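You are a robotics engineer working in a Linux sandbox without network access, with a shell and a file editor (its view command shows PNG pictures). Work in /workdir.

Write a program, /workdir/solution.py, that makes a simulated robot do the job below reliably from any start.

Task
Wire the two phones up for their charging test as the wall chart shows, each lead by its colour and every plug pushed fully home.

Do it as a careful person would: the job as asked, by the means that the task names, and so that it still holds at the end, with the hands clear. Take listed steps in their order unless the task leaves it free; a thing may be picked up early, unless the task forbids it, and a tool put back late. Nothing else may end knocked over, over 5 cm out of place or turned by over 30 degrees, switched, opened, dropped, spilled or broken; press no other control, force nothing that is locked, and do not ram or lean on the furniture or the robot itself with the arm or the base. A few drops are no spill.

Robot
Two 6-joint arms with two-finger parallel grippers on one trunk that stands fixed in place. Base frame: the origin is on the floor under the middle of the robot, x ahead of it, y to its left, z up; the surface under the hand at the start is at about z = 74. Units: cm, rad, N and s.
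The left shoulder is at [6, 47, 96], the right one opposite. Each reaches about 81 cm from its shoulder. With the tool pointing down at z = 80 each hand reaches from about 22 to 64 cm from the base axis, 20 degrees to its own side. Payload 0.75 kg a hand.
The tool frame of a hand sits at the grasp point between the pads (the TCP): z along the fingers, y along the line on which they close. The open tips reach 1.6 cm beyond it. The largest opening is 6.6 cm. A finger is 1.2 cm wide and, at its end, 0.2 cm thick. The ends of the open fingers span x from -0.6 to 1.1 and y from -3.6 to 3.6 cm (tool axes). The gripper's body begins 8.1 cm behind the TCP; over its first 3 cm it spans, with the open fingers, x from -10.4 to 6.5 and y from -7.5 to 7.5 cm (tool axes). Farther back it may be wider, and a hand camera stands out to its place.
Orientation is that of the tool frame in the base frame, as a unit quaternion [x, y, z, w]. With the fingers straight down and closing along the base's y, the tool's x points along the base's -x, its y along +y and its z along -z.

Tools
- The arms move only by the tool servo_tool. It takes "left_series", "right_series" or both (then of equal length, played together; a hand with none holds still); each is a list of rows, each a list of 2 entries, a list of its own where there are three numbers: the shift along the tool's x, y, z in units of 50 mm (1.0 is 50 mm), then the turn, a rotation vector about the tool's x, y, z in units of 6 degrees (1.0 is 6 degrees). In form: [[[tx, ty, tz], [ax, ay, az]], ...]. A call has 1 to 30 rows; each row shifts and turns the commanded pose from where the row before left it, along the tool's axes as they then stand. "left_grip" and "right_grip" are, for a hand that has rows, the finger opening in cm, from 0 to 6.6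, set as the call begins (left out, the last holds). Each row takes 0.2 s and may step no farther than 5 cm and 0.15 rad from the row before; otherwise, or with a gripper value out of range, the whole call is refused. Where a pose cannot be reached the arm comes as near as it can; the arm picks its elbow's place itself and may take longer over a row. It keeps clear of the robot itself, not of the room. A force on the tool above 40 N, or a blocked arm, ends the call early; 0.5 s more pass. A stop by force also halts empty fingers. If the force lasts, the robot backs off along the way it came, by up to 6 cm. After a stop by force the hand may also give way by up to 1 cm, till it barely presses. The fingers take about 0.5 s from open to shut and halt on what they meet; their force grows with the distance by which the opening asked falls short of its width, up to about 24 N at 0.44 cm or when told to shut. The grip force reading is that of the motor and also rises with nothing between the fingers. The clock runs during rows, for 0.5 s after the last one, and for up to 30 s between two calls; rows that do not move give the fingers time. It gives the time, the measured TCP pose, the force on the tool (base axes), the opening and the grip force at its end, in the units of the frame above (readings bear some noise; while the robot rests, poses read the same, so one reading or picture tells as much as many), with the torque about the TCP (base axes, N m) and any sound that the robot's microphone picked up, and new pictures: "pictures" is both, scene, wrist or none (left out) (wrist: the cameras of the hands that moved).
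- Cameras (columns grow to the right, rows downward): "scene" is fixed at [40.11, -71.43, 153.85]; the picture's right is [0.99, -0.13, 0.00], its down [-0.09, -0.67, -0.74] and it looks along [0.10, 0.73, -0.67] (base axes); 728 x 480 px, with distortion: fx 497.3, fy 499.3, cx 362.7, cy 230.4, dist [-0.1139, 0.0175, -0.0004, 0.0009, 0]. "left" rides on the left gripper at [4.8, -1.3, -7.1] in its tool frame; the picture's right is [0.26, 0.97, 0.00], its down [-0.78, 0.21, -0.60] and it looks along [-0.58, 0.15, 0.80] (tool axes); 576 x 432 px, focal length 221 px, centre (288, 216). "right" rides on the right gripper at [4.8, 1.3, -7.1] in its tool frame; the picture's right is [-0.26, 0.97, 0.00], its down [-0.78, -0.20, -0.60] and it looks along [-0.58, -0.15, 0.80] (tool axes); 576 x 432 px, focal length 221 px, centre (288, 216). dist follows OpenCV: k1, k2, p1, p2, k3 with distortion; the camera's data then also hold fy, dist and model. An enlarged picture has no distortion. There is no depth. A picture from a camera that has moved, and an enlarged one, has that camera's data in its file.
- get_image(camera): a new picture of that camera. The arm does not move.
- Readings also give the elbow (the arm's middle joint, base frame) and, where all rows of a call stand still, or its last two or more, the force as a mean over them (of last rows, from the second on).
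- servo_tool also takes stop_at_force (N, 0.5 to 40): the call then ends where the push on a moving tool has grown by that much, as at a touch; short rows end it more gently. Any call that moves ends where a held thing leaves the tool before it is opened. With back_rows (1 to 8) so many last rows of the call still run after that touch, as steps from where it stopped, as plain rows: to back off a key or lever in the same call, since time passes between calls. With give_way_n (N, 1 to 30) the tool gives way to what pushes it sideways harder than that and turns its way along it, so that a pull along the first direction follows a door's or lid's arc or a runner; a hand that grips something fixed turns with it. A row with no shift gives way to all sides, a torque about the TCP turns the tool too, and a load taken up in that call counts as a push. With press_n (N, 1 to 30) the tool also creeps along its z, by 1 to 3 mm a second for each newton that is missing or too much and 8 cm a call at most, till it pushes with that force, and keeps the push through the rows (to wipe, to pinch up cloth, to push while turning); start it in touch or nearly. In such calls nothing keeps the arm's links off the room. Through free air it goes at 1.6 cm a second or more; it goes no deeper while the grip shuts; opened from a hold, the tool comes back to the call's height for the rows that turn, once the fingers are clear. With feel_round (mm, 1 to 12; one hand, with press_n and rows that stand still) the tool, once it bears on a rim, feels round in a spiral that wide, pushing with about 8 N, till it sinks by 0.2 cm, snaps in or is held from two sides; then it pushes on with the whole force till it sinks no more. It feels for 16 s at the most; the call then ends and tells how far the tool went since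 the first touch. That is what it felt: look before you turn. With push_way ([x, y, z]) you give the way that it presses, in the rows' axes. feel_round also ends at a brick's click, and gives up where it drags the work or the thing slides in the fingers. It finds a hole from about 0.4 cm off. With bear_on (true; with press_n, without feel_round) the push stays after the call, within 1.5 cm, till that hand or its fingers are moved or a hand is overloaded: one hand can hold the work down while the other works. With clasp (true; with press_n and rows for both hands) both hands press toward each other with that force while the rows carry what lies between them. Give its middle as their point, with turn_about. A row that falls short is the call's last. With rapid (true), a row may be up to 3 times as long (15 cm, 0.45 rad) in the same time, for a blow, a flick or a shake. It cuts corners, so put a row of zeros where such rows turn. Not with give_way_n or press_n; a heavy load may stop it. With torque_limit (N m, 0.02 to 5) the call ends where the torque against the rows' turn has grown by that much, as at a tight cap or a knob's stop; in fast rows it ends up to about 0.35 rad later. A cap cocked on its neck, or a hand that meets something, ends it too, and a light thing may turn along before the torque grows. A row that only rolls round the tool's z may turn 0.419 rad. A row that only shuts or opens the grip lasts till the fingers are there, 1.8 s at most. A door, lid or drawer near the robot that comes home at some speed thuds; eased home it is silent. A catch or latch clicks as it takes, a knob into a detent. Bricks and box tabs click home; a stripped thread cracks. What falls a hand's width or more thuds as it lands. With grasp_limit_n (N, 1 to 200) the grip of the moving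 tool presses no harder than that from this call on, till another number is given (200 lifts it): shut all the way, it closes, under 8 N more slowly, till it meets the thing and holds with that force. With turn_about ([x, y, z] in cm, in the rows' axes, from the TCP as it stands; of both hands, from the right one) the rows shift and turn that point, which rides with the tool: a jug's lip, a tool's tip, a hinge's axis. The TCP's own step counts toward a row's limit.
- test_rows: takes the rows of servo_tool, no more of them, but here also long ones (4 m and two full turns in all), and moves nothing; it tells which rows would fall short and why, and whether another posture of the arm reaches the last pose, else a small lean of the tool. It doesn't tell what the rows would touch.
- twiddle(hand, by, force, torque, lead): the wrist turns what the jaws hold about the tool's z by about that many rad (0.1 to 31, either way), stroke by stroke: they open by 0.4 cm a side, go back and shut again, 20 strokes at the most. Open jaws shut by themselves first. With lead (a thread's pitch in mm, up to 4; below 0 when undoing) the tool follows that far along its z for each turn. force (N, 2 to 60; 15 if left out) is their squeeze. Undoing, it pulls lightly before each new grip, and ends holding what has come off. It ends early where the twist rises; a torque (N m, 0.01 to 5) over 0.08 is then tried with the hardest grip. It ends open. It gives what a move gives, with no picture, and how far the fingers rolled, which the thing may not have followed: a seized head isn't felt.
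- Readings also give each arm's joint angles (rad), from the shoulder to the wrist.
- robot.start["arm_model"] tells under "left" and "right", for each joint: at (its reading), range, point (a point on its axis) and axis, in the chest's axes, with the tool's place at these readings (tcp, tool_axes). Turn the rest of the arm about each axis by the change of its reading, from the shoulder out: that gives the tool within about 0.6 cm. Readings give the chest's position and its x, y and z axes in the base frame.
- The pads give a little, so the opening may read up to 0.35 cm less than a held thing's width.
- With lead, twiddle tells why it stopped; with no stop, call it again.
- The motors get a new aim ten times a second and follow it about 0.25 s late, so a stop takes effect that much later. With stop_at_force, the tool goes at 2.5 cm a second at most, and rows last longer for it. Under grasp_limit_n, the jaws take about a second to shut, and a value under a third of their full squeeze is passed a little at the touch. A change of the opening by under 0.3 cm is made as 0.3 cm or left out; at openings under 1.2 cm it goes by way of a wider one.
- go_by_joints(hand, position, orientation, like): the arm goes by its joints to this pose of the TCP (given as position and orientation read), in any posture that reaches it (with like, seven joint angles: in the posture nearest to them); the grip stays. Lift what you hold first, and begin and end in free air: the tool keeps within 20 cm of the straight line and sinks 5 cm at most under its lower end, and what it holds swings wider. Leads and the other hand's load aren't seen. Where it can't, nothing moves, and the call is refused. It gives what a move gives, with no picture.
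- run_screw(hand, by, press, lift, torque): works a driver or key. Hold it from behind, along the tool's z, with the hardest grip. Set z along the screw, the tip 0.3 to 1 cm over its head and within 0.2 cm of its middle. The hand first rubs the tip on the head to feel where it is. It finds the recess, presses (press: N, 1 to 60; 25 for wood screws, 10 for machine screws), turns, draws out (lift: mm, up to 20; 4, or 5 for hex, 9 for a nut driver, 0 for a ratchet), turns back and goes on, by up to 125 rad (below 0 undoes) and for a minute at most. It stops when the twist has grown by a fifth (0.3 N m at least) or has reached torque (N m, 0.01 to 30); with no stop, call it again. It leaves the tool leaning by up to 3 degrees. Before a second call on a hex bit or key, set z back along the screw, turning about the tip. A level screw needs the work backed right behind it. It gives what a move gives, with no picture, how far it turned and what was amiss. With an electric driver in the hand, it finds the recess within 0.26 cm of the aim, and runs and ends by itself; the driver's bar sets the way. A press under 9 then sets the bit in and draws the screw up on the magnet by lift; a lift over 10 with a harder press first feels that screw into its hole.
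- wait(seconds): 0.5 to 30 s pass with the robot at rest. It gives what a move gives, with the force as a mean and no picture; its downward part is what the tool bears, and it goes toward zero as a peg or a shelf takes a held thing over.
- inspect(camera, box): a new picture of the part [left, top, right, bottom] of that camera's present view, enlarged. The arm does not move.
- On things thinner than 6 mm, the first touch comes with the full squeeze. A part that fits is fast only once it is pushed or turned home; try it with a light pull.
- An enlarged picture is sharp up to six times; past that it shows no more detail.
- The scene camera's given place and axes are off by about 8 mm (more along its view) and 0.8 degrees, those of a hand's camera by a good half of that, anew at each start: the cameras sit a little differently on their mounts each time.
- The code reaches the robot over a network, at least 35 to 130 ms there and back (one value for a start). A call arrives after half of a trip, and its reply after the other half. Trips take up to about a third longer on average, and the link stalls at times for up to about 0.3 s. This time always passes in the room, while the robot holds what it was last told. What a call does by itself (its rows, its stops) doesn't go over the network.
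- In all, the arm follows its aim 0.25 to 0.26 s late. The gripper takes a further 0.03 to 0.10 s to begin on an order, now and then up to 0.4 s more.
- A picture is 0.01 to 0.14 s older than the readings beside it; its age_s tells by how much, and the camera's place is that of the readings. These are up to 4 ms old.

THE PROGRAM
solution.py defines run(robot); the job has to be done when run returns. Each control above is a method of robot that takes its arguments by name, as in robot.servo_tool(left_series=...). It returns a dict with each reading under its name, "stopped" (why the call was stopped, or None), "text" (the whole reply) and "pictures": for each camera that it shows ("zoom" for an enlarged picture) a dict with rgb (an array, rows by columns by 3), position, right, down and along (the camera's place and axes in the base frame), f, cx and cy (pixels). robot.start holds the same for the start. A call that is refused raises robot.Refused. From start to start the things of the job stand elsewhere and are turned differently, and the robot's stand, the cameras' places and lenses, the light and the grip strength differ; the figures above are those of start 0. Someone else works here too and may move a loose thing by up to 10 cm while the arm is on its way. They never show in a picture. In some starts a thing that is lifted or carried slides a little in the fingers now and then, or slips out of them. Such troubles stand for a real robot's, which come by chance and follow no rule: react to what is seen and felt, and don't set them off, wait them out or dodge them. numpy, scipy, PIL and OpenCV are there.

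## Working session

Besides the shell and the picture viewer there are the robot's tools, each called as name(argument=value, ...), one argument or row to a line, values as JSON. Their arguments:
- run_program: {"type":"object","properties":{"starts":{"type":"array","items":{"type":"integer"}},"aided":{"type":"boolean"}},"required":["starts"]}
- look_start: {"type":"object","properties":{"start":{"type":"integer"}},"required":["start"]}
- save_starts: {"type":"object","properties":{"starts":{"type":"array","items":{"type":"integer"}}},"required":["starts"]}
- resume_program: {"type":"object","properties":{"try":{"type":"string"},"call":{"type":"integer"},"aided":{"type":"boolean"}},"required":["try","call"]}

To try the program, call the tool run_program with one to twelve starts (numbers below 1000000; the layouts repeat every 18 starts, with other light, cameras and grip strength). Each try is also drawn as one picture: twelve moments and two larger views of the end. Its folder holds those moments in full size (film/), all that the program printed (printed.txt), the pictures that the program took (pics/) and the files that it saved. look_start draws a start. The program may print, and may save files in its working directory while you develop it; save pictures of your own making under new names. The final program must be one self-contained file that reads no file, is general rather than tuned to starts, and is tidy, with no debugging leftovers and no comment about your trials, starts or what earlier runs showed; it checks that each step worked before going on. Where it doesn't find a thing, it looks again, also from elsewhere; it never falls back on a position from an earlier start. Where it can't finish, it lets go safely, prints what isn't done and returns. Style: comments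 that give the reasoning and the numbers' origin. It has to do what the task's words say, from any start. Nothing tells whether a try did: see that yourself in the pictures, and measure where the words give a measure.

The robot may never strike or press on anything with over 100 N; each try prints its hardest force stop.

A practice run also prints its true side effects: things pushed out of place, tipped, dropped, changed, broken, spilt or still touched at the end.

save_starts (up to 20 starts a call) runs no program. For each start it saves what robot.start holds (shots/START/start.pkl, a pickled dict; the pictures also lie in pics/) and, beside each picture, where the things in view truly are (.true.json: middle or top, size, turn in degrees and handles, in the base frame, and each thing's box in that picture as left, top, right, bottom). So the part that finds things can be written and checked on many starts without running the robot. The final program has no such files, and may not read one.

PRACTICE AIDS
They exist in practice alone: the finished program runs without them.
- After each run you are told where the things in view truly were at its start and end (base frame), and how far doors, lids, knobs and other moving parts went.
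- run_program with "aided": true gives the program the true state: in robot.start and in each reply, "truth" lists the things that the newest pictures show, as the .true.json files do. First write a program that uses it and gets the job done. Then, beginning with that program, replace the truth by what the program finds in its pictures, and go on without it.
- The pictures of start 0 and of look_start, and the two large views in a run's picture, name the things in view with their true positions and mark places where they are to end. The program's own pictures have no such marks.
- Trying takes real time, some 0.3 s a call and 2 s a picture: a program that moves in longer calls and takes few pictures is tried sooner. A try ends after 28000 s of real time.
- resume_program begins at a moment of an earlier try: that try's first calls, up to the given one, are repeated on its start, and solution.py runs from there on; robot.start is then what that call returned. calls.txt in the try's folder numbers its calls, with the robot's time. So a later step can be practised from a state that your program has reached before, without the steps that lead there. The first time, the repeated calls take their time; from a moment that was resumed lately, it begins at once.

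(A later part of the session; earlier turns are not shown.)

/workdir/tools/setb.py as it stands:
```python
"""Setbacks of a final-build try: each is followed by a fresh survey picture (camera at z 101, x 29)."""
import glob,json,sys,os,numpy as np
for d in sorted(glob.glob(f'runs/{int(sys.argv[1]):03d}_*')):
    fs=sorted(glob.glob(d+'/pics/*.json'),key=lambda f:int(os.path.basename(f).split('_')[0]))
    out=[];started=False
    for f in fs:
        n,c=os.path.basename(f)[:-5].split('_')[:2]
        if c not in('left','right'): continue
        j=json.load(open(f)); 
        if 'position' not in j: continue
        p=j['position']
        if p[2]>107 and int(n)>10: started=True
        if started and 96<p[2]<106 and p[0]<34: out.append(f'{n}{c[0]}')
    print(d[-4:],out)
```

run_program(
  starts=[10800,10801,10802,10803,10804,10805,10806,10807,10808],
  aided=false,
)

```text
start 10800: the program ran to its end; ended at 821 s after 536 calls; force stops 0; side effects: none; picture: runs/052_start10800/film.png
truly, at the start (base frame, cm): red lead middle [30.4, 6.1, 74.3]; red banana plug middle [41.2, 12.4, 74.5], turned -79.0 degrees; red banana plug middle [42.8, 4.6, 74.5], turned -79.0 degrees; black lead middle [30.4, 30.5, 74.3]; black banana plug middle [42.8, 31.3, 74.5], turned -105.0 degrees; black banana plug middle [40.7, 23.6, 74.5], turned -105.0 degrees; blue lead middle [27.3, -7.2, 74.2]; blue wide usb plug middle [38.7, -3.1, 74.5], turned -90.0 degrees; blue small usb plug middle [38.8, -11.1, 74.4], turned -90.0 degrees; white lead middle [34.9, -19.7, 74.2]; white wide usb plug middle [46.7, -22.2, 74.5], turned -121.0 degrees; white small usb plug middle [42.6, -29.1, 74.4], turned -121.0 degrees; bench supply middle [60.4,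 25.3, 81.5], turned -92.0 degrees; charge meter middle [58.0, 5.5, 78.8], turned -90.0 degrees
truly, at the end (base frame, cm): red lead middle [38.4, 15.6, 76.1]; red banana plug middle [49.7, 22.8, 78.0], turned -92.0 degrees; red banana plug middle [50.0, 8.5, 78.0], turned -90.0 degrees; black lead middle [38.7, 21.2, 76.0]; black banana plug middle [49.9, 28.7, 78.0], turned -92.0 degrees; black banana plug middle [50.0, 13.0, 78.0], turned -90.0 degrees; blue lead middle [40.9, -13.3, 76.0]; blue wide usb plug middle [49.7, -2.0, 78.0], turned -90.0 degrees; blue small usb plug middle [52.5, -23.3, 78.0], turned -90.0 degrees; white lead middle [40.2, -5.1, 76.1]; white wide usb plug middle [49.7, 2.7, 78.0], turned -90.0 degrees; bench supply middle [60.4, 25.3, 81.5], turned -92.0 degrees

start 10801: the program ran to its end; ended at 912 s after 591 calls; force stops 0; side effects: none; picture: runs/052_start10801/film.png
truly, at the start (base frame, cm): red lead middle [31.0, 0.8, 74.3]; red banana plug middle [41.2, 8.0, 74.5], turned -73.0 degrees; red banana plug middle [43.5, 0.4, 74.5], turned -73.0 degrees; black lead middle [25.8, 20.2, 74.3]; black banana plug middle [35.0, 28.6, 74.5], turned -66.0 degrees; black banana plug middle [38.2, 21.3, 74.5], turned -66.0 degrees; blue lead middle [25.7, -2.6, 74.3]; blue wide usb plug middle [37.0, 1.7, 74.5], turned -88.0 degrees; blue small usb plug middle [37.2, -6.3, 74.4], turned -88.0 degrees; white lead middle [32.2, -18.4, 74.2]; white wide usb plug middle [42.9, -12.8, 74.5], turned -82.0 degrees; white small usb plug middle [44.1, -20.7, 74.4], turned -82.0 degrees; charge meter middle [59.7, 4.8, 78.8], turned -94.0 degrees; phone holder middle [62.2, -19.0, 76.3], turned -85.0 degrees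; bench supply middle [62.0, 24.9, 81.5], turned -83.0 degrees
truly, at the end (base frame, cm): red lead middle [40.3, 14.4, 76.1]; red banana plug middle [51.9, 20.7, 78.0], turned -83.0 degrees; red banana plug middle [51.8, 8.3, 78.0], turned -94.0 degrees; black lead middle [40.2, 19.1, 76.2]; black banana plug middle [51.2, 26.6, 78.0], turned -83.0 degrees; black banana plug middle [52.1, 12.8, 78.0], turned -94.0 degrees; blue lead middle [42.6, -14.2, 76.0]; blue wide usb plug middle [50.9, -2.2, 78.0], turned -93.0 degrees; blue small usb plug middle [53.9, -25.2, 78.0], turned -88.0 degrees; white lead middle [41.5, -5.9, 76.0]; white wide usb plug middle [51.2, 2.5, 78.0], turned -93.0 degrees; white small usb plug middle [52.8, -14.4, 78.0], turned -83.0 degrees; bench supply middle [62.0, 24.9, 81.5], turned -83.0 degrees

start 10802: the program ran to its end; ended at 900 s after 561 calls; force stops 0; side effects: none; picture: runs/052_start10802/film.png
truly, at the start (base frame, cm): red lead middle [29.6, 0.0, 74.3]; red banana plug middle [41.8, -2.6, 74.5], turned -121.0 degrees; red banana plug middle [37.7, -9.5, 74.5], turned -121.0 degrees; black lead middle [34.0, 10.6, 74.3]; black banana plug middle [46.4, 11.9, 74.5], turned -103.0 degrees; black banana plug middle [44.7, 4.1, 74.5], turned -103.0 degrees; blue lead middle [27.1, -17.4, 74.2]; blue wide usb plug middle [39.0, -15.1, 74.5], turned -99.0 degrees; blue small usb plug middle [37.8, -23.0, 74.4], turned -99.0 degrees; white lead middle [30.0, -33.2, 74.2]; white wide usb plug middle [41.6, -29.6, 74.5], turned -92.0 degrees; white small usb plug middle [41.3, -37.6, 74.4], turned -92.0 degrees; charge meter middle [58.0, -9.5, 78.8], turned -90.0 degrees; bench supply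 middle [63.8, 11.0, 81.5], turned -77.0 degrees; phone holder middle [61.3, -33.0, 76.3], turned -98.0 degrees
truly, at the end (base frame, cm): red lead middle [40.7, 0.4, 76.3]; red banana plug middle [54.1, 5.7, 78.0], turned -77.0 degrees; red banana plug middle [50.0, -6.5, 78.0], turned -90.0 degrees; black lead middle [40.0, 4.8, 76.0]; black banana plug middle [52.8, 11.5, 78.0], turned -77.0 degrees; black banana plug middle [50.0, -2.0, 78.0], turned -90.0 degrees; blue lead middle [40.3, -27.1, 76.0]; blue wide usb plug middle [49.7, -17.0, 78.0], turned -90.0 degrees; blue small usb plug middle [51.6, -37.1, 78.0], turned -100.0 degrees; white lead middle [40.6, -19.8, 76.2]; white wide usb plug middle [49.7, -12.3, 78.0], turned -90.0 degrees; white small usb plug middle [53.2, -26.3, 78.0], turned -98.0 degrees; phone holder middle [61.3, -33.0, 76.3], turned -98.0 degrees

start 10803: the program ran to its end; ended at 805 s after 515 calls; force stops 0; side effects: none; picture: runs/052_start10803/film.png
truly, at the start (base frame, cm): red lead middle [32.9, 20.5, 74.3]; red banana plug middle [45.3, 21.3, 74.5], turned -105.0 degrees; red banana plug middle [43.2, 13.6, 74.5], turned -105.0 degrees; black lead middle [26.1, 30.7, 74.3]; black banana plug middle [38.0, 34.4, 74.5], turned -91.0 degrees; black banana plug middle [37.8, 26.4, 74.5], turned -91.0 degrees; blue lead middle [31.0, -5.9, 74.2]; blue wide usb plug middle [42.4, -1.9, 74.5], turned -90.0 degrees; blue small usb plug middle [42.4, -9.9, 74.4], turned -90.0 degrees; white lead middle [28.3, -17.2, 74.2]; white wide usb plug middle [40.0, -14.4, 74.5], turned -96.0 degrees; white small usb plug middle [39.2, -22.4, 74.4], turned -96.0 degrees; bench supply middle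 [61.8, 30.6, 81.5], turned -83.0 degrees; phone holder middle [58.5, -14.9, 76.3], turned -86.0 degrees; charge meter middle [60.5, 9.2, 78.8], turned -88.0 degrees
truly, at the end (base frame, cm): red lead middle [40.6, 18.3, 76.0]; red banana plug middle [51.6, 26.3, 78.0], turned -83.0 degrees; red banana plug middle [52.3, 11.9, 78.0], turned -88.0 degrees; black lead middle [40.3, 23.3, 76.1]; black banana plug middle [50.9, 32.2, 78.0], turned -83.0 degrees; black banana plug middle [52.2, 16.4, 78.0], turned -88.0 degrees; blue lead middle [41.2, -9.6, 76.0]; blue wide usb plug middle [52.4, 1.4, 78.0], turned -88.0 degrees; blue small usb plug middle [50.0, -21.0, 78.0], turned -87.0 degrees; white lead middle [40.3, -0.5, 76.0]; white wide usb plug middle [52.2, 6.0, 78.0], turned -87.0 degrees; white small usb plug middle [49.3, -10.0, 78.0], turned -86.0 degrees; bench supply middle [61.8, 30.6, 81.5], turned -83.0 degrees

start 10804: the program ran to its end; ended at 955 s after 622 calls; force stops 0; side effects: none; picture: runs/052_start10804/film.png
truly, at the start (base frame, cm): red lead middle [32.7, 2.5, 74.3]; red banana plug middle [44.2, 7.4, 74.5], turned -86.0 degrees; red banana plug middle [44.8, -0.6, 74.5], turned -86.0 degrees; black lead middle [27.1, 24.6, 74.3]; black banana plug middle [39.6, 24.0, 74.5], turned -112.0 degrees; black banana plug middle [36.6, 16.5, 74.5], turned -112.0 degrees; blue lead middle [30.3, -2.7, 74.3]; blue wide usb plug middle [40.9, 3.3, 74.5], turned -80.0 degrees; blue small usb plug middle [42.3, -4.6, 74.4], turned -80.0 degrees; white lead middle [28.9, -18.2, 74.2]; white wide usb plug middle [40.3, -14.3, 74.5], turned -91.0 degrees; white small usb plug middle [40.3, -22.3, 74.4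], turned -91.0 degrees; bench supply middle [60.8, 31.3, 81.5], turned -83.0 degrees; charge meter middle [59.8, 11.3, 78.8], turned -86.0 degrees
truly, at the end (base frame, cm): red lead middle [39.6, 19.6, 76.1]; red banana plug middle [50.6, 27.1, 78.0], turned -83.0 degrees; red banana plug middle [51.6, 13.8, 78.0], turned -86.0 degrees; black lead middle [39.3, 24.9, 76.0]; black banana plug middle [49.9, 33.1, 78.0], turned -83.0 degrees; black banana plug middle [51.3, 18.3, 78.0], turned -86.0 degrees; blue lead middle [44.2, -9.2, 76.0]; blue wide usb plug middle [52.0, 3.3, 78.0], turned -86.0 degrees; blue small usb plug middle [56.2, -19.4, 78.0], turned -87.0 degrees; white lead middle [42.8, -1.7, 76.1]; white wide usb plug middle [51.6, 7.9, 78.0], turned -85.0 degrees; white small usb plug middle [55.3, -8.4, 78.0], turned -85.0 degrees; bench supply middle [60.8, 31.3, 81.5], turned -83.0 degrees

start 10805: the program ran to its end; ended at 786 s after 494 calls; force stops 0; side effects: none; picture: runs/052_start10805/film.png
truly, at the start (base frame, cm): red lead middle [28.8, 14.1, 74.3]; red banana plug middle [39.1, 21.0, 74.5], turned -75.0 degrees; red banana plug middle [41.2, 13.3, 74.5], turned -75.0 degrees; black lead middle [33.6, 30.5, 74.3]; black banana plug middle [44.6, 36.5, 74.5], turned -80.0 degrees; black banana plug middle [45.9, 28.6, 74.5], turned -80.0 degrees; blue lead middle [32.0, -8.5, 74.2]; blue wide usb plug middle [41.5, -0.9, 74.5], turned -71.0 degrees; blue small usb plug middle [44.1, -8.4, 74.4], turned -73.0 degrees; white lead middle [30.0, -14.2, 74.4]; white wide usb plug middle [41.9, -13.2, 74.5], turned -102.0 degrees; white small usb plug middle [40.4, -20.3, 74.4], turned -102.0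 degrees; phone holder middle [58.1, -13.2, 76.3], turned -91.0 degrees; charge meter middle [58.0, 10.5, 78.8], turned -90.0 degrees
truly, at the end (base frame, cm): red lead middle [42.5, 20.6, 76.0]; red banana plug middle [56.9, 25.7, 78.0], turned -72.0 degrees; red banana plug middle [50.0, 13.5, 78.0], turned -90.0 degrees; black lead middle [41.3, 25.1, 76.1]; black banana plug middle [55.0, 31.4, 78.0], turned -72.0 degrees; black banana plug middle [50.0, 18.0, 78.0], turned -90.0 degrees; blue lead middle [39.3, -7.7, 76.0]; blue wide usb plug middle [49.7, 3.0, 78.0], turned -90.0 degrees; blue small usb plug middle [49.2, -18.7, 78.0], turned -91.0 degrees; white lead middle [38.7, 0.8, 76.0]; white wide usb plug middle [49.6, 7.7, 78.0], turned -89.0 degrees; white small usb plug middle [49.3, -7.7, 78.0], turned -90.0 degrees; bench supply middle [66.0, 31.9, 81.5], turned -72.0 degrees

start 10806: the program ran to its end; ended at 849 s after 539 calls; force stops 0; side effects: none; picture: runs/052_start10806/film.png
truly, at the start (base frame, cm): red lead middle [31.5, -3.6, 74.3]; red banana plug middle [41.5, 5.6, 74.5], turned -62.0 degrees; red banana plug middle [42.5, -2.0, 74.6], turned -56.0 degrees; black lead middle [36.0, 22.8, 74.3]; black banana plug middle [46.5, 29.5, 74.5], turned -76.0 degrees; black banana plug middle [48.4, 21.7, 74.5], turned -76.0 degrees; blue lead middle [31.6, -8.0, 74.3]; blue wide usb plug middle [44.6, -8.5, 74.5], turned -105.0 degrees; blue small usb plug middle [40.2, -14.7, 74.4], turned -105.0 degrees; white lead middle [28.6, -32.8, 74.2]; white wide usb plug middle [37.7, -24.8, 74.5], turned -68.0 degrees; white small usb plug middle [40.7, -32.3, 74.4], turned -68.0 degrees; phone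 holder middle [57.7, -25.0, 76.3], turned -90.0 degrees; charge meter middle [58.0, 0.5, 78.8], turned -90.0 degrees
truly, at the end (base frame, cm): red lead middle [42.2, 12.2, 76.0]; red banana plug middle [56.4, 16.7, 78.0], turned -93.0 degrees; red banana plug middle [50.0, 3.5, 78.0], turned -90.0 degrees; black lead middle [42.5, 17.4, 76.0]; black banana plug middle [56.7, 22.7, 78.0], turned -94.0 degrees; black banana plug middle [50.0, 8.0, 78.0], turned -90.0 degrees; blue lead middle [39.3, -18.4, 76.0]; blue wide usb plug middle [49.7, -7.0, 78.0], turned -90.0 degrees; blue small usb plug middle [48.7, -30.4, 78.0], turned -92.0 degrees; white lead middle [38.7, -10.0, 76.0]; white wide usb plug middle [49.7, -2.3, 78.0], turned -90.0 degrees; white small usb plug middle [48.8, -19.5, 78.0], turned -90.0 degrees; phone holder middle [57.7, -25.0, 76.3], turned -90.0 degrees

start 10807: the program ran to its end; ended at 847 s after 535 calls; force stops 0; side effects: none; picture: runs/052_start10807/film.png
truly, at the start (base frame, cm): red lead middle [32.0, -6.8, 74.3]; red banana plug middle [43.3, -1.9, 74.5], turned -90.0 degrees; red banana plug middle [44.3, -9.8, 74.5], turned -85.0 degrees; black lead middle [30.2, 11.9, 74.3]; black banana plug middle [42.4, 14.3, 74.5], turned -98.0 degrees; black banana plug middle [41.4, 6.4, 74.5], turned -98.0 degrees; blue lead middle [25.8, -8.0, 74.3]; blue wide usb plug middle [38.1, -7.2, 74.5], turned -106.0 degrees; blue small usb plug middle [35.6, -14.7, 74.4], turned -102.0 degrees; white lead middle [30.9, -25.2, 74.2]; white wide usb plug middle [42.9, -23.6, 74.5], turned -102.0 degrees; white small usb plug middle [41.2, -31.5, 74.4], turned -102.0 degrees; bench supply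 middle [60.5, 14.4, 81.5], turned -92.0 degrees; charge meter middle [58.1, -4.5, 78.8], turned -87.0 degrees; phone holder middle [57.5, -29.4, 76.3], turned -92.0 degrees
truly, at the end (base frame, cm): red lead middle [38.4, 4.7, 76.2]; red banana plug middle [49.8, 11.9, 78.0], turned -92.0 degrees; red banana plug middle [49.9, -1.9, 78.0], turned -87.0 degrees; black lead middle [38.6, 10.5, 76.0]; black banana plug middle [50.0, 17.9, 78.0], turned -92.0 degrees; black banana plug middle [49.6, 2.6, 78.0], turned -87.0 degrees; blue lead middle [39.1, -23.1, 76.0]; blue wide usb plug middle [50.2, -12.5, 78.0], turned -86.0 degrees; blue small usb plug middle [48.4, -34.6, 78.0], turned -94.0 degrees; white lead middle [38.5, -15.0, 76.1]; white wide usb plug middle [49.9, -7.8, 78.0], turned -86.0 degrees; white small usb plug middle [48.8, -23.7, 78.0], turned -92.0 degrees; phone holder middle [57.5, -29.4, 76.3], turned -92.0 degrees

start 10808: the program ran to its end; ended at 789 s after 478 calls; force stops 0; side effects: none; picture: runs/052_start10808/film.png
truly, at the start (base frame, cm): red lead middle [36.1, 14.1, 74.3]; red banana plug middle [48.4, 16.0, 74.5], turned -100.0 degrees; red banana plug middle [47.0, 8.1, 74.5], turned -100.0 degrees; black lead middle [34.7, 27.6, 74.3]; black banana plug middle [45.8, 33.4, 74.5], turned -81.0 degrees; black banana plug middle [47.0, 25.5, 74.5], turned -81.0 degrees; blue lead middle [33.9, -2.8, 74.2]; blue wide usb plug middle [46.0, -3.7, 74.5], turned -114.0 degrees; blue small usb plug middle [42.7, -11.0, 74.4], turned -114.0 degrees; white lead middle [34.5, -16.9, 74.2]; white wide usb plug middle [46.3, -19.3, 74.5], turned -121.0 degrees; white small usb plug middle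 [42.2, -26.2, 74.4], turned -121.0 degrees; bench supply middle [66.7, 25.0, 81.5], turned -82.0 degrees; charge meter middle [62.0, 5.0, 78.8], turned -85.0 degrees; phone holder middle [61.8, -19.3, 76.3], turned -95.0 degrees
truly, at the end (base frame, cm): red lead middle [43.8, 13.9, 76.0]; red banana plug middle [56.7, 20.5, 78.0], turned -82.0 degrees; red banana plug middle [53.7, 7.3, 78.0], turned -85.0 degrees; black lead middle [43.3, 18.9, 76.0]; black banana plug middle [55.8, 26.5, 78.0], turned -82.0 degrees; black banana plug middle [53.3, 11.8, 78.0], turned -85.0 degrees; blue lead middle [43.1, -13.1, 76.0]; blue wide usb plug middle [54.4, -3.2, 78.0], turned -85.0 degrees; blue small usb plug middle [52.4, -24.0, 78.0], turned -96.0 degrees; white lead middle [42.8, -4.8, 76.0]; white wide usb plug middle [54.0, 1.5, 78.0], turned -85.0 degrees; white small usb plug middle [53.3, -13.1, 78.0], turned -94.0 degrees
```

run_program(
  starts=[10809,10810,10811,10812,10813,10814,10815,10816,10817],
  aided=false,
)

```text
start 10809: the program ran to its end; ended at 883 s after 543 calls; force stops 0; side effects: none; picture: runs/053_start10809/film.png
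truly, at the start (base frame, cm): red lead middle [34.3, 10.0, 74.3]; red banana plug middle [46.5, 12.7, 74.5], turned -96.0 degrees; red banana plug middle [45.7, 4.7, 74.5], turned -96.0 degrees; black lead middle [25.3, 27.8, 74.3]; black banana plug middle [36.1, 34.1, 74.5], turned -78.0 degrees; black banana plug middle [37.7, 26.3, 74.5], turned -78.0 degrees; blue lead middle [27.2, -0.2, 74.2]; blue wide usb plug middle [39.1, 2.3, 74.5], turned -98.0 degrees; blue small usb plug middle [38.0, -5.6, 74.4], turned -98.0 degrees; white lead middle [28.0, -18.9, 74.2]; white wide usb plug middle [38.7, -13.4, 74.5], turned -82.0 degrees; white small usb plug middle [39.9, -21.4, 74.4], turned -82.0 degrees; charge meter middle [59.3, 11.1, 78.8], turned -89.0 degrees
truly, at the end (base frame, cm): red lead middle [43.5, 20.1, 78.4]; red banana plug middle [56.8, 26.6, 78.0], turned -79.0 degrees; red banana plug middle [51.2, 13.9, 78.0], turned -89.0 degrees; black lead middle [42.2, 26.3, 76.1]; black banana plug middle [55.7, 32.5, 78.0], turned -79.0 degrees; black banana plug middle [51.1, 18.4, 78.0], turned -89.0 degrees; blue lead middle [43.7, -8.7, 76.0]; blue wide usb plug middle [51.1, 3.4, 78.0], turned -88.0 degrees; blue small usb plug middle [56.1, -19.2, 78.0], turned -95.0 degrees; white lead middle [43.4, -1.0, 76.1]; white wide usb plug middle [51.0, 8.1, 78.0], turned -88.0 degrees; white small usb plug middle [56.9, -8.2, 78.0], turned -94.0 degrees

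start 10810: the program ran to its end; ended at 965 s after 595 calls; force stops 0; side effects: none; picture: runs/053_start10810/film.png
truly, at the start (base frame, cm): red lead middle [33.1, -4.9, 74.4]; red banana plug middle [45.0, -1.0, 74.5], turned -88.0 degrees; red banana plug middle [44.9, -9.0, 74.5], turned -91.0 degrees; black lead middle [31.9, 3.2, 74.4]; black banana plug middle [39.6, 13.0, 74.5], turned -55.0 degrees; black banana plug middle [43.9, 6.2, 74.5], turned -59.0 degrees; blue lead middle [39.6, -24.8, 74.2]; blue wide usb plug middle [49.6, -18.1, 74.5], turned -76.0 degrees; blue small usb plug middle [51.6, -25.8, 74.4], turned -76.0 degrees; white lead middle [37.1, -40.4, 74.2]; white wide usb plug middle [46.1, -32.3, 74.5], turned -67.0 degrees; white small usb plug middle [49.2, -39.6, 74.4], turned -67.0 degrees; charge meter middle [60.6, -10.0, 78.8], turned -90.0 degrees; bench supply middle [65.6, 9.9, 81.5], turned -81.0 degrees
truly, at the end (base frame, cm): red lead middle [42.7, -0.1, 76.3]; red banana plug middle [55.6, 5.4, 78.0], turned -81.0 degrees; red banana plug middle [52.6, -7.0, 78.0], turned -90.0 degrees; black lead middle [42.3, 3.9, 76.0]; black banana plug middle [54.7, 11.3, 78.0], turned -82.0 degrees; black banana plug middle [52.6, -2.5, 78.0], turned -90.0 degrees; blue lead middle [43.5, -28.0, 76.0]; blue wide usb plug middle [52.3, -17.6, 78.0], turned -89.0 degrees; blue small usb plug middle [55.3, -38.1, 78.0], turned -101.0 degrees; white lead middle [43.9, -21.0, 76.2]; white wide usb plug middle [52.3, -12.9, 78.0], turned -90.0 degrees; white small usb plug middle [57.0, -27.3, 78.0], turned -99.0 degrees

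start 10811: the program ran to its end; ended at 763 s after 466 calls; force stops 0; side effects: none; picture: runs/053_start10811/film.png
truly, at the start (base frame, cm): red lead middle [32.4, 0.4, 74.3]; red banana plug middle [43.8, 5.5, 74.5], turned -85.0 degrees; red banana plug middle [44.5, -2.5, 74.5], turned -85.0 degrees; black lead middle [31.1, 18.5, 74.3]; black banana plug middle [42.4, 23.7, 74.5], turned -84.0 degrees; black banana plug middle [43.2, 15.7, 74.5], turned -84.0 degrees; blue lead middle [30.5, -18.1, 74.2]; blue wide usb plug middle [37.2, -8.1, 74.5], turned -53.0 degrees; blue small usb plug middle [42.0, -14.5, 74.4], turned -53.0 degrees; white lead middle [31.0, -29.6, 74.2]; white wide usb plug middle [42.4, -25.6, 74.5], turned -90.0 degrees; white small usb plug middle [42.4, -33.6, 74.4], turned -90.0 degrees; phone holder middle [61.4, -24.5, 76.3], turned -89.0 degrees; bench supply middle [60.6, 22.0, 81.5], turned -70.0 degrees; charge meter middle [57.5, -0.8, 78.8], turned -87.0 degrees
truly, at the end (base frame, cm): red lead middle [39.2, 7.9, 76.1]; red banana plug middle [51.7, 15.5, 78.0], turned -70.0 degrees; red banana plug middle [49.3, 1.7, 78.0], turned -87.0 degrees; black lead middle [38.1, 12.3, 76.0]; black banana plug middle [49.6, 21.1, 78.0], turned -70.0 degrees; black banana plug middle [49.1, 6.2, 78.0], turned -87.0 degrees; blue lead middle [40.9, -20.3, 76.0]; blue small usb plug middle [52.6, -30.1, 78.0], turned -89.0 degrees; white lead middle [40.1, -12.1, 76.1]; white wide usb plug middle [49.4, -4.1, 78.0], turned -87.0 degrees; white small usb plug middle [52.4, -19.1, 78.0], turned -89.0 degrees; bench supply middle [60.6, 22.0, 81.5], turned -70.0 degrees

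start 10812: the program ran to its end; ended at 939 s after 597 calls; force stops 0; side effects: none; picture: runs/053_start10812/film.png
truly, at the start (base frame, cm): red lead middle [33.3, 0.8, 74.3]; red banana plug middle [45.8, 1.4, 74.5], turned -106.0 degrees; red banana plug middle [43.6, -6.3, 74.5], turned -106.0 degrees; black lead middle [30.2, 15.2, 74.3]; black banana plug middle [42.6, 13.4, 74.5], turned -117.0 degrees; black banana plug middle [38.9, 6.3, 74.5], turned -117.0 degrees; blue lead middle [34.3, -22.0, 74.2]; blue wide usb plug middle [43.5, -14.2, 74.5], turned -69.0 degrees; blue small usb plug middle [46.4, -21.6, 74.4], turned -69.0 degrees; white lead middle [32.0, -38.4, 74.2]; white wide usb plug middle [42.7, -32.9, 74.5], turned -82.0 degrees; white small usb plug middle [43.9, -40.8, 74.4], turned -82.0 degrees; charge meter middle [57.7, -8.6, 78.8], turned -88.0 degrees; bench supply middle [61.3, 13.0, 81.5], turned -79.0 degrees; phone holder middle [63.2, -33.1, 76.3], turned -85.0 degrees
truly, at the end (base frame, cm): red lead middle [39.1, 0.8, 76.2]; red banana plug middle [51.5, 8.0, 78.0], turned -79.0 degrees; red banana plug middle [49.6, -5.9, 78.0], turned -88.0 degrees; black lead middle [38.6, 6.0, 76.0]; black banana plug middle [50.3, 13.9, 78.0], turned -79.0 degrees; black banana plug middle [49.4, -1.4, 78.0], turned -88.0 degrees; blue lead middle [42.8, -29.3, 76.0]; blue wide usb plug middle [49.6, -16.4, 78.0], turned -87.0 degrees; blue small usb plug middle [55.3, -39.6, 78.0], turned -88.0 degrees; white lead middle [41.3, -21.3, 76.1]; white wide usb plug middle [49.5, -11.7, 78.0], turned -88.0 degrees; white small usb plug middle [54.0, -28.9, 78.1], turned -82.0 degrees

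start 10813: the program ran to its end; ended at 811 s after 515 calls; force stops 0; side effects: none; picture: runs/053_start10813/film.png
truly, at the start (base frame, cm): red lead middle [31.0, -2.3, 74.3]; red banana plug middle [42.2, 3.4, 74.5], turned -82.0 degrees; red banana plug middle [43.2, -4.4, 74.5], turned -80.0 degrees; black lead middle [31.0, 24.7, 74.3]; black banana plug middle [42.8, 28.7, 74.5], turned -90.0 degrees; black banana plug middle [42.8, 20.7, 74.5], turned -90.0 degrees; blue lead middle [27.5, -11.9, 74.3]; blue wide usb plug middle [38.3, -3.9, 74.5], turned -62.0 degrees; blue small usb plug middle [38.0, -12.1, 74.4], turned -68.0 degrees; white lead middle [30.3, -25.1, 74.2]; white wide usb plug middle [42.4, -25.8, 74.5], turned -113.0 degrees; white small usb plug middle [39.3, -33.2, 74.4], turned -113.0 degrees; phone holder middle [56.7, -23.3, 76.3], turned -91.0 degrees; charge meter middle [58.0, 0.5, 78.8], turned -90.0 degrees; bench supply middle [65.9, 19.6, 81.5], turned -86.0 degrees
truly, at the end (base frame, cm): red lead middle [41.6, 11.3, 76.3]; red banana plug middle [55.6, 15.8, 78.0], turned -86.0 degrees; red banana plug middle [50.0, 3.5, 78.0], turned -90.0 degrees; black lead middle [41.4, 16.1, 76.0]; black banana plug middle [55.1, 21.8, 78.0], turned -86.0 degrees; black banana plug middle [49.9, 8.0, 78.0], turned -90.0 degrees; blue lead middle [38.5, -17.3, 76.0]; blue wide usb plug middle [49.6, -7.0, 78.0], turned -89.0 degrees; blue small usb plug middle [47.6, -28.6, 78.0], turned -92.0 degrees; white lead middle [38.0, -8.7, 76.0]; white wide usb plug middle [49.7, -2.3, 78.0], turned -90.0 degrees; white small usb plug middle [47.8, -17.7, 78.0], turned -90.0 degrees; phone holder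 middle [56.7, -23.3, 76.3], turned -91.0 degrees

start 10814: the program ran to its end; ended at 1027 s after 608 calls; force stops 0; side effects: none; picture: runs/053_start10814/film.png
truly, at the start (base frame, cm): red lead middle [37.8, 15.5, 74.3]; red banana plug middle [49.5, 19.8, 74.5], turned -88.0 degrees; red banana plug middle [49.7, 11.8, 74.5], turned -88.0 degrees; black lead middle [28.7, 23.4, 74.2]; black banana plug middle [41.2, 24.3, 74.5], turned -104.0 degrees; black banana plug middle [39.0, 16.7, 74.6], turned -103.0 degrees; blue lead middle [32.1, 2.6, 74.2]; blue wide usb plug middle [43.5, 6.5, 74.5], turned -90.0 degrees; blue small usb plug middle [43.5, -1.5, 74.4], turned -90.0 degrees; white lead middle [34.5, -13.7, 74.2]; white wide usb plug middle [46.2, -10.8, 74.5], turned -95.0 degrees; white small usb plug middle [45.5, -18.8, 74.4], turned -95.0 degrees; charge meter middle [62.7, 11.8, 78.8], turned -86.0 degrees; bench supply middle [67.5, 30.3, 81.5], turned -91.0 degrees; phone holder middle [61.2, -13.9, 76.3], turned -91.0 degrees
truly, at the end (base frame, cm): red lead middle [44.9, 19.4, 78.2]; red banana plug middle [56.9, 27.5, 78.0], turned -91.0 degrees; red banana plug middle [54.4, 14.1, 78.0], turned -86.0 degrees; black lead middle [44.4, 27.1, 76.1]; black banana plug middle [57.0, 33.5, 78.0], turned -91.0 degrees; black banana plug middle [54.1, 18.6, 78.0], turned -86.0 degrees; blue lead middle [43.6, -7.3, 76.0]; blue wide usb plug middle [54.9, 3.7, 78.0], turned -85.0 degrees; blue small usb plug middle [52.2, -19.3, 78.0], turned -91.0 degrees; white lead middle [42.8, 1.2, 76.0]; white wide usb plug middle [54.5, 8.3, 78.0], turned -86.0 degrees; white small usb plug middle [52.3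, -8.3, 78.0], turned -91.0 degrees

start 10815: the program ran to its end; ended at 1046 s after 635 calls; force stops 1, the hardest at 40 N; side effects: none; picture: runs/053_start10815/film.png
truly, at the start (base frame, cm): red lead middle [33.8, -12.0, 74.3]; red banana plug middle [42.3, -2.9, 74.5], turned -62.0 degrees; red banana plug middle [46.1, -9.9, 74.5], turned -62.0 degrees; black lead middle [33.0, 3.5, 74.3]; black banana plug middle [41.7, 12.4, 74.5], turned -63.0 degrees; black banana plug middle [45.4, 5.3, 74.5], turned -63.0 degrees; blue lead middle [28.7, -24.7, 74.2]; blue wide usb plug middle [38.7, -18.0, 74.5], turned -76.0 degrees; blue small usb plug middle [40.7, -25.8, 74.4], turned -76.0 degrees; white lead middle [26.2, -43.9, 74.2]; white wide usb plug middle [33.4, -34.2, 74.5], turned -56.0 degrees; white small usb plug middle [37.9, -40.8, 74.4], turned -56.0 degrees; phone holder middle [57.4, -32.8, 76.3], turned -92.0 degrees; charge meter middle [58.0, -9.5, 78.8], turned -90.0 degrees
truly, at the end (base frame, cm): red lead middle [42.3, 4.7, 78.8]; red banana plug middle [53.8, 10.2, 78.0], turned -104.0 degrees; red banana plug middle [49.9, -6.5, 78.0], turned -90.0 degrees; black lead middle [42.2, 9.2, 75.9]; black banana plug middle [55.4, 16.0, 78.0], turned -104.0 degrees; black banana plug middle [50.0, -2.0, 78.0], turned -90.0 degrees; blue lead middle [38.6, -27.0, 76.0]; blue wide usb plug middle [49.7, -17.1, 78.0], turned -89.0 degrees; blue small usb plug middle [48.2, -37.9, 78.0], turned -94.0 degrees; white lead middle [38.3, -18.6, 76.1]; white wide usb plug middle [49.7, -12.3, 78.0], turned -90.0 degrees; white small usb plug middle [48.7, -27.0, 78.0], turned -92.0 degrees; phone holder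 middle [57.4, -32.8, 76.3], turned -92.0 degrees

start 10816: the program ran to its end; ended at 858 s after 536 calls; force stops 0; side effects: none; picture: runs/053_start10816/film.png
truly, at the start (base frame, cm): red lead middle [29.9, 0.9, 74.4]; red banana plug middle [36.8, 10.1, 74.5], turned -63.0 degrees; red banana plug middle [43.3, 3.5, 74.5], turned -63.0 degrees; black lead middle [30.2, 22.8, 74.3]; black banana plug middle [41.4, 28.3, 74.5], turned -82.0 degrees; black banana plug middle [42.5, 20.4, 74.5], turned -82.0 degrees; blue lead middle [26.6, -3.0, 74.3]; blue wide usb plug middle [38.7, -4.1, 74.6], turned -112.0 degrees; blue small usb plug middle [35.3, -11.2, 74.4], turned -114.0 degrees; white lead middle [34.5, -20.6, 74.2]; white wide usb plug middle [46.6, -20.7, 74.5], turned -110.0 degrees; white small usb plug middle [43.9, -28.2, 74.4], turned -110.0 degrees; charge meter middle [58.0, 0.7, 78.8], turned -100.0 degrees; bench supply middle [60.9, 20.6, 81.5], turned -89.0 degrees; phone holder middle [61.8, -24.1, 76.3], turned -97.0 degrees
truly, at the end (base frame, cm): red lead middle [39.0, 11.7, 76.0]; red banana plug middle [50.4, 17.4, 78.0], turned -89.0 degrees; red banana plug middle [50.7, 5.0, 78.0], turned -100.0 degrees; black lead middle [39.4, 16.6, 76.2]; black banana plug middle [50.3, 23.4, 78.0], turned -89.0 degrees; black banana plug middle [51.5, 9.5, 78.0], turned -100.0 degrees; blue lead middle [40.7, -16.6, 75.9]; blue wide usb plug middle [48.5, -5.2, 78.0], turned -100.0 degrees; blue small usb plug middle [52.3, -28.4, 78.0], turned -99.0 degrees; white lead middle [41.0, -9.1, 76.1]; white wide usb plug middle [49.3, -0.6, 78.0], turned -99.0 degrees; white small usb plug middle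 [53.7, -17.5, 78.0], turned -97.0 degrees; bench supply middle [60.9, 20.6, 81.5], turned -89.0 degrees

start 10817: the program ran to its end; ended at 818 s after 527 calls; force stops 0; side effects: none; picture: runs/053_start10817/film.png
truly, at the start (base frame, cm): red lead middle [34.5, 1.5, 74.3]; red banana plug middle [46.4, 5.3, 74.5], turned -91.0 degrees; red banana plug middle [46.3, -2.7, 74.5], turned -91.0 degrees; black lead middle [34.2, 27.6, 74.3]; black banana plug middle [46.7, 26.7, 74.5], turned -113.0 degrees; black banana plug middle [43.6, 19.3, 74.5], turned -113.0 degrees; blue lead middle [34.1, -8.4, 74.4]; blue wide usb plug middle [46.0, -6.1, 74.5], turned -101.0 degrees; blue small usb plug middle [44.4, -13.9, 74.4], turned -101.0 degrees; white lead middle [25.6, -13.5, 74.2]; white wide usb plug middle [37.6, -12.0, 74.5], turned -102.0 degrees; white small usb plug middle [36.0, -19.8, 74.4], turned -102.0 degrees; bench supply middle [61.8, 18.7, 81.5], turned -89.0 degrees; charge meter middle [58.0, 0.5, 78.8], turned -90.0 degrees; phone holder middle [55.9, -22.9, 76.3], turned -89.0 degrees
truly, at the end (base frame, cm): red lead middle [39.1, 9.9, 76.0]; red banana plug middle [51.2, 15.4, 78.0], turned -89.0 degrees; red banana plug middle [50.0, 3.5, 78.0], turned -90.0 degrees; black lead middle [39.1, 14.9, 76.1]; black banana plug middle [51.1, 21.4, 78.0], turned -89.0 degrees; black banana plug middle [50.0, 8.0, 78.0], turned -90.0 degrees; blue lead middle [39.1, -15.3, 75.9]; blue wide usb plug middle [49.7, -7.0, 78.0], turned -90.0 degrees; blue small usb plug middle [47.1, -28.5, 78.0], turned -91.0 degrees; white lead middle [38.0, -10.2, 75.8]; white wide usb plug middle [49.7, -2.3, 77.9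], turned -90.0 degrees; white small usb plug middle [46.9, -17.5, 78.0], turned -89.0 degrees; phone holder middle [56.0, -22.9, 76.3], turned -89.0 degrees
```

```bash
cd /workdir; md5sum solution.py; cat runs/05[23]_*/printed.txt | wc -c; python3 tools/setb.py 52; python3 tools/setb.py 53; grep -c go_by runs/05[23]_*/calls.txt | grep -v ':0'
```

```text
8a06530215a4c45665cd7251c89c77fe  solution.py
0
0800 []
0801 []
0802 []
0803 []
0804 ['201l', '204r', '486r', '489l']
0805 []
0806 []
0807 []
0808 []
0809 ['509l', '512r']
0810 ['172r', '176l']
0811 []
0812 []
0813 []
0814 []
0815 ['651r', '654l']
0816 []
0817 []
```

View /workdir/runs/053_start10815/film.png

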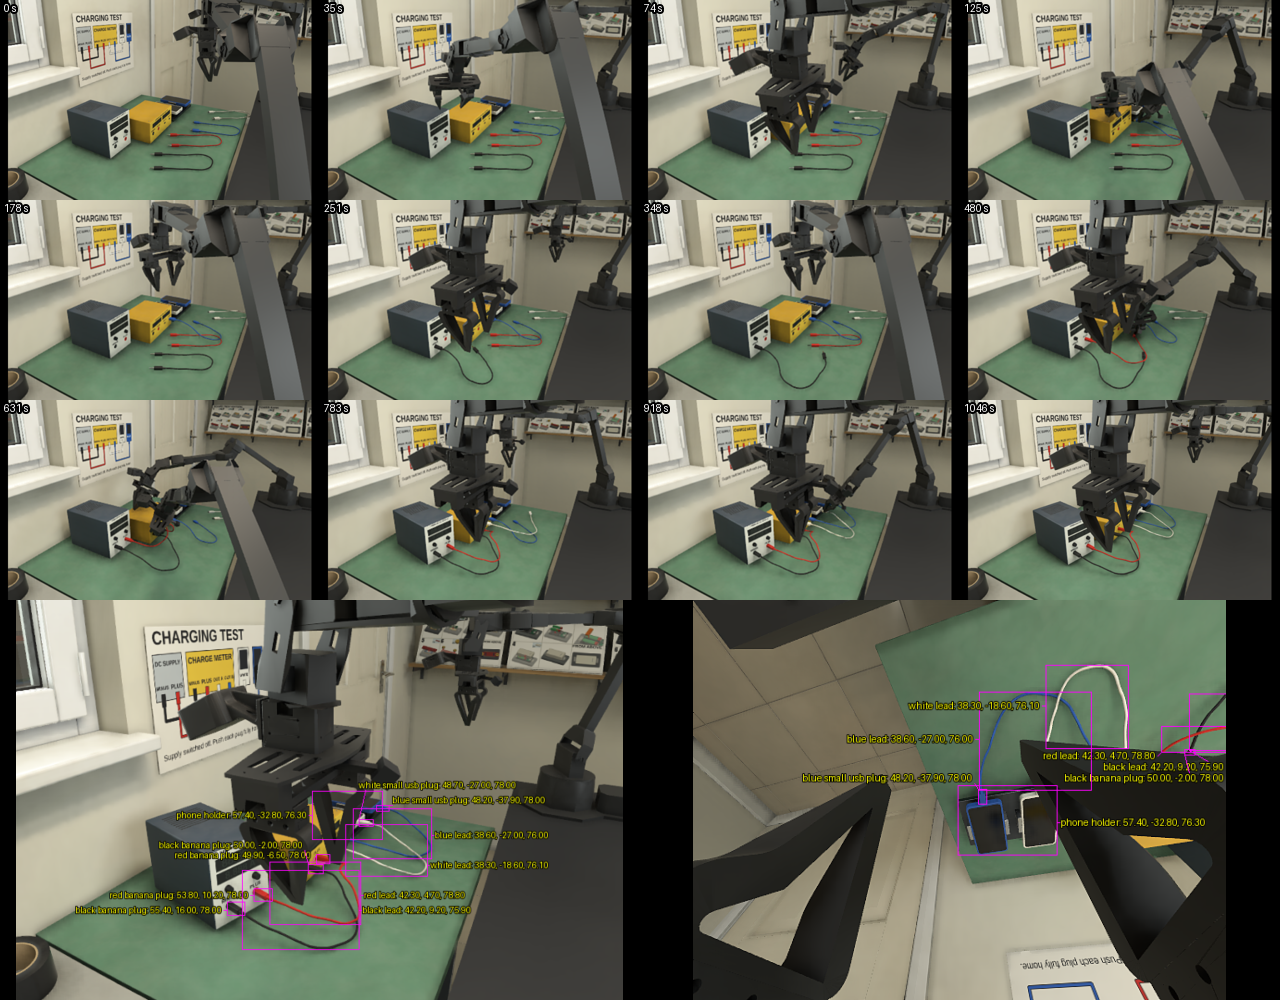

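```bash
cd /workdir && grep -v "servo_tool$\|inspect$\|get_image$" runs/053_start10815/calls.txt | head; python3 - <<'EOF'
import cv2,glob,os,json,numpy as np
d='runs/053_start10815'
fs=sorted(glob.glob(d+'/pics/*.png'),key=lambda f:int(os.path.basename(f).split('_')[0]))
n=lambda f:int(os.path.basename(f).split('_')[0])
print([os.path.basename(f)[:-4] for f in fs if 'zoom' not in f])
fs=[f for f in fs if n(f)<=654][-24:]
ims=[cv2.resize(cv2.imread(f),(266,200)) for f in fs]
for im,f in zip(ims,fs): cv2.putText(im,os.path.basename(f)[:-4],(5,20),0,0.6,(0,255,255),2)
cv2.imwrite('view/a.png',np.vstack([np.hstack(ims[k:k+6]) for k in range(0,24,6)]))
EOF
```

```text
['000_scene', '000_left', '000_right', '004_left', '006_left', '010_left', '014_left', '018_left', '021_left', '027_left', '032_right', '034_right', '039_right', '043_right', '047_right', '051_right', '056_right', '060_right', '070_right', '125_right', '136_left', '186_left', '194_right', '221_left', '229_right', '256_left', '281_left', '327_left', '382_left', '435_right', '456_right', '516_right', '535_right', '582_right', '651_right', '654_left']
```

View /workdir/view/a.png

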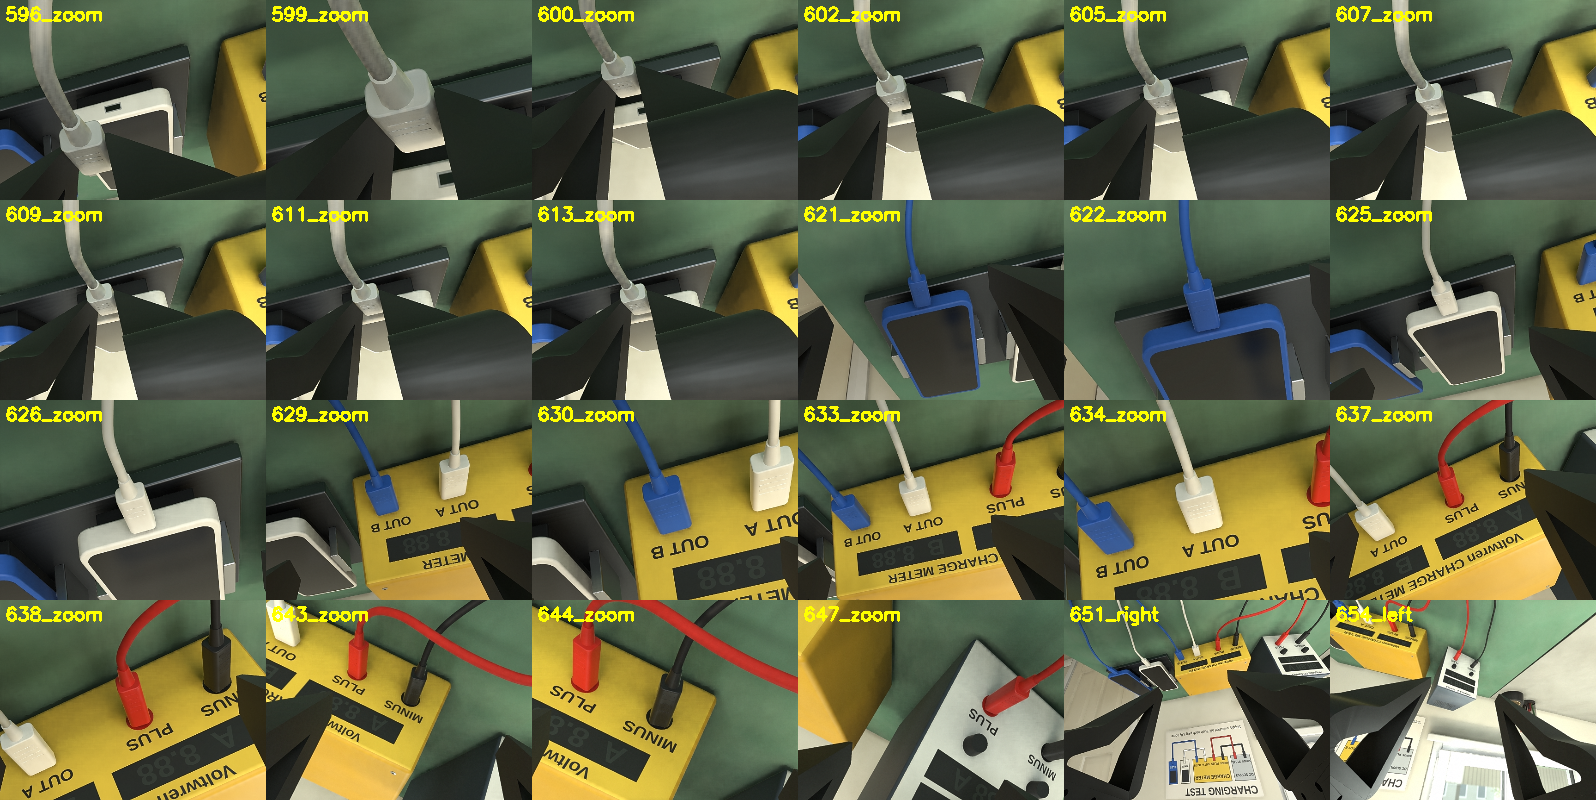

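```bash
cd /workdir && md5sum solution.py old/final_052.py && ls && ls runs 2>/dev/null | tail -5; cat tools/around.py; cat tools/setb.py; cat tools/build.sh; cat tools/final.sh
```

```text
8a06530215a4c45665cd7251c89c77fe  solution.py
8a06530215a4c45665cd7251c89c77fe  old/final_052.py
__pycache__
exp1.py
exp10.py
exp3.py
exp4.py
exp5.py
exp6.py
exp7.py
exp8.py
exp9.py
old
pics
runs
sets
shots
solution.py
src
start0
tools
view
053_start10813
053_start10814
053_start10815
053_start10816
053_start10817
import cv2,glob,os,sys,numpy as np
rows=[]
for a in sys.argv[1:]:
    run,s,n=a.split('.')
    fs=sorted(glob.glob(f'runs/{int(run):03d}_start{s}/pics/*.png'),key=lambda f:int(os.path.basename(f).split('_')[0]))
    fs=[f for f in fs if int(os.path.basename(f).split('_')[0])<=int(n)][-5:]
    ims=[cv2.resize(cv2.imread(f),(320,240)) for f in fs]
    for im,f in zip(ims,fs): cv2.putText(im,s+' '+os.path.basename(f)[:-4],(5,20),0,0.6,(0,255,255),2)
    rows.append(np.hstack(ims))
cv2.imwrite('view/a.png',np.vstack(rows))
"""Setbacks of a final-build try: each is followed by a fresh survey picture (camera at z 101, x 29)."""
import glob,json,sys,os,numpy as np
for d in sorted(glob.glob(f'runs/{int(sys.argv[1]):03d}_*')):
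    fs=sorted(glob.glob(d+'/pics/*.json'),key=lambda f:int(os.path.basename(f).split('_')[0]))
    out=[];started=False
    for f in fs:
        n,c=os.path.basename(f)[:-5].split('_')[:2]
        if c not in('left','right'): continue
        j=json.load(open(f)); 
        if 'position' not in j: continue
        p=j['position']
        if p[2]>107 and int(n)>10: started=True
        if started and 96<p[2]<106 and p[0]<34: out.append(f'{n}{c[0]}')
    print(d[-4:],out)
#!/bin/bash
cd /workdir; cat src/[0-9]*.py tools/dev.py "$@" > solution.py
python3 -m py_compile solution.py
#!/bin/bash
cd /workdir; python3 - ${1:-solution.py} <<'PY'
import glob, re, sys
parts = ["".join(l for l in open(p) if not l.rstrip().endswith("#dev")).strip("\n") for p in sorted(glob.glob("src/[0-9]*.py"))]
open(sys.argv[1], "w").write(re.sub(r"\n{4,}", "\n\n\n", "\n\n\n".join(parts)) + "\n")
PY
python3 -m py_compile ${1:-solution.py}; python3 tools/lint.py ${1:-solution.py}
```

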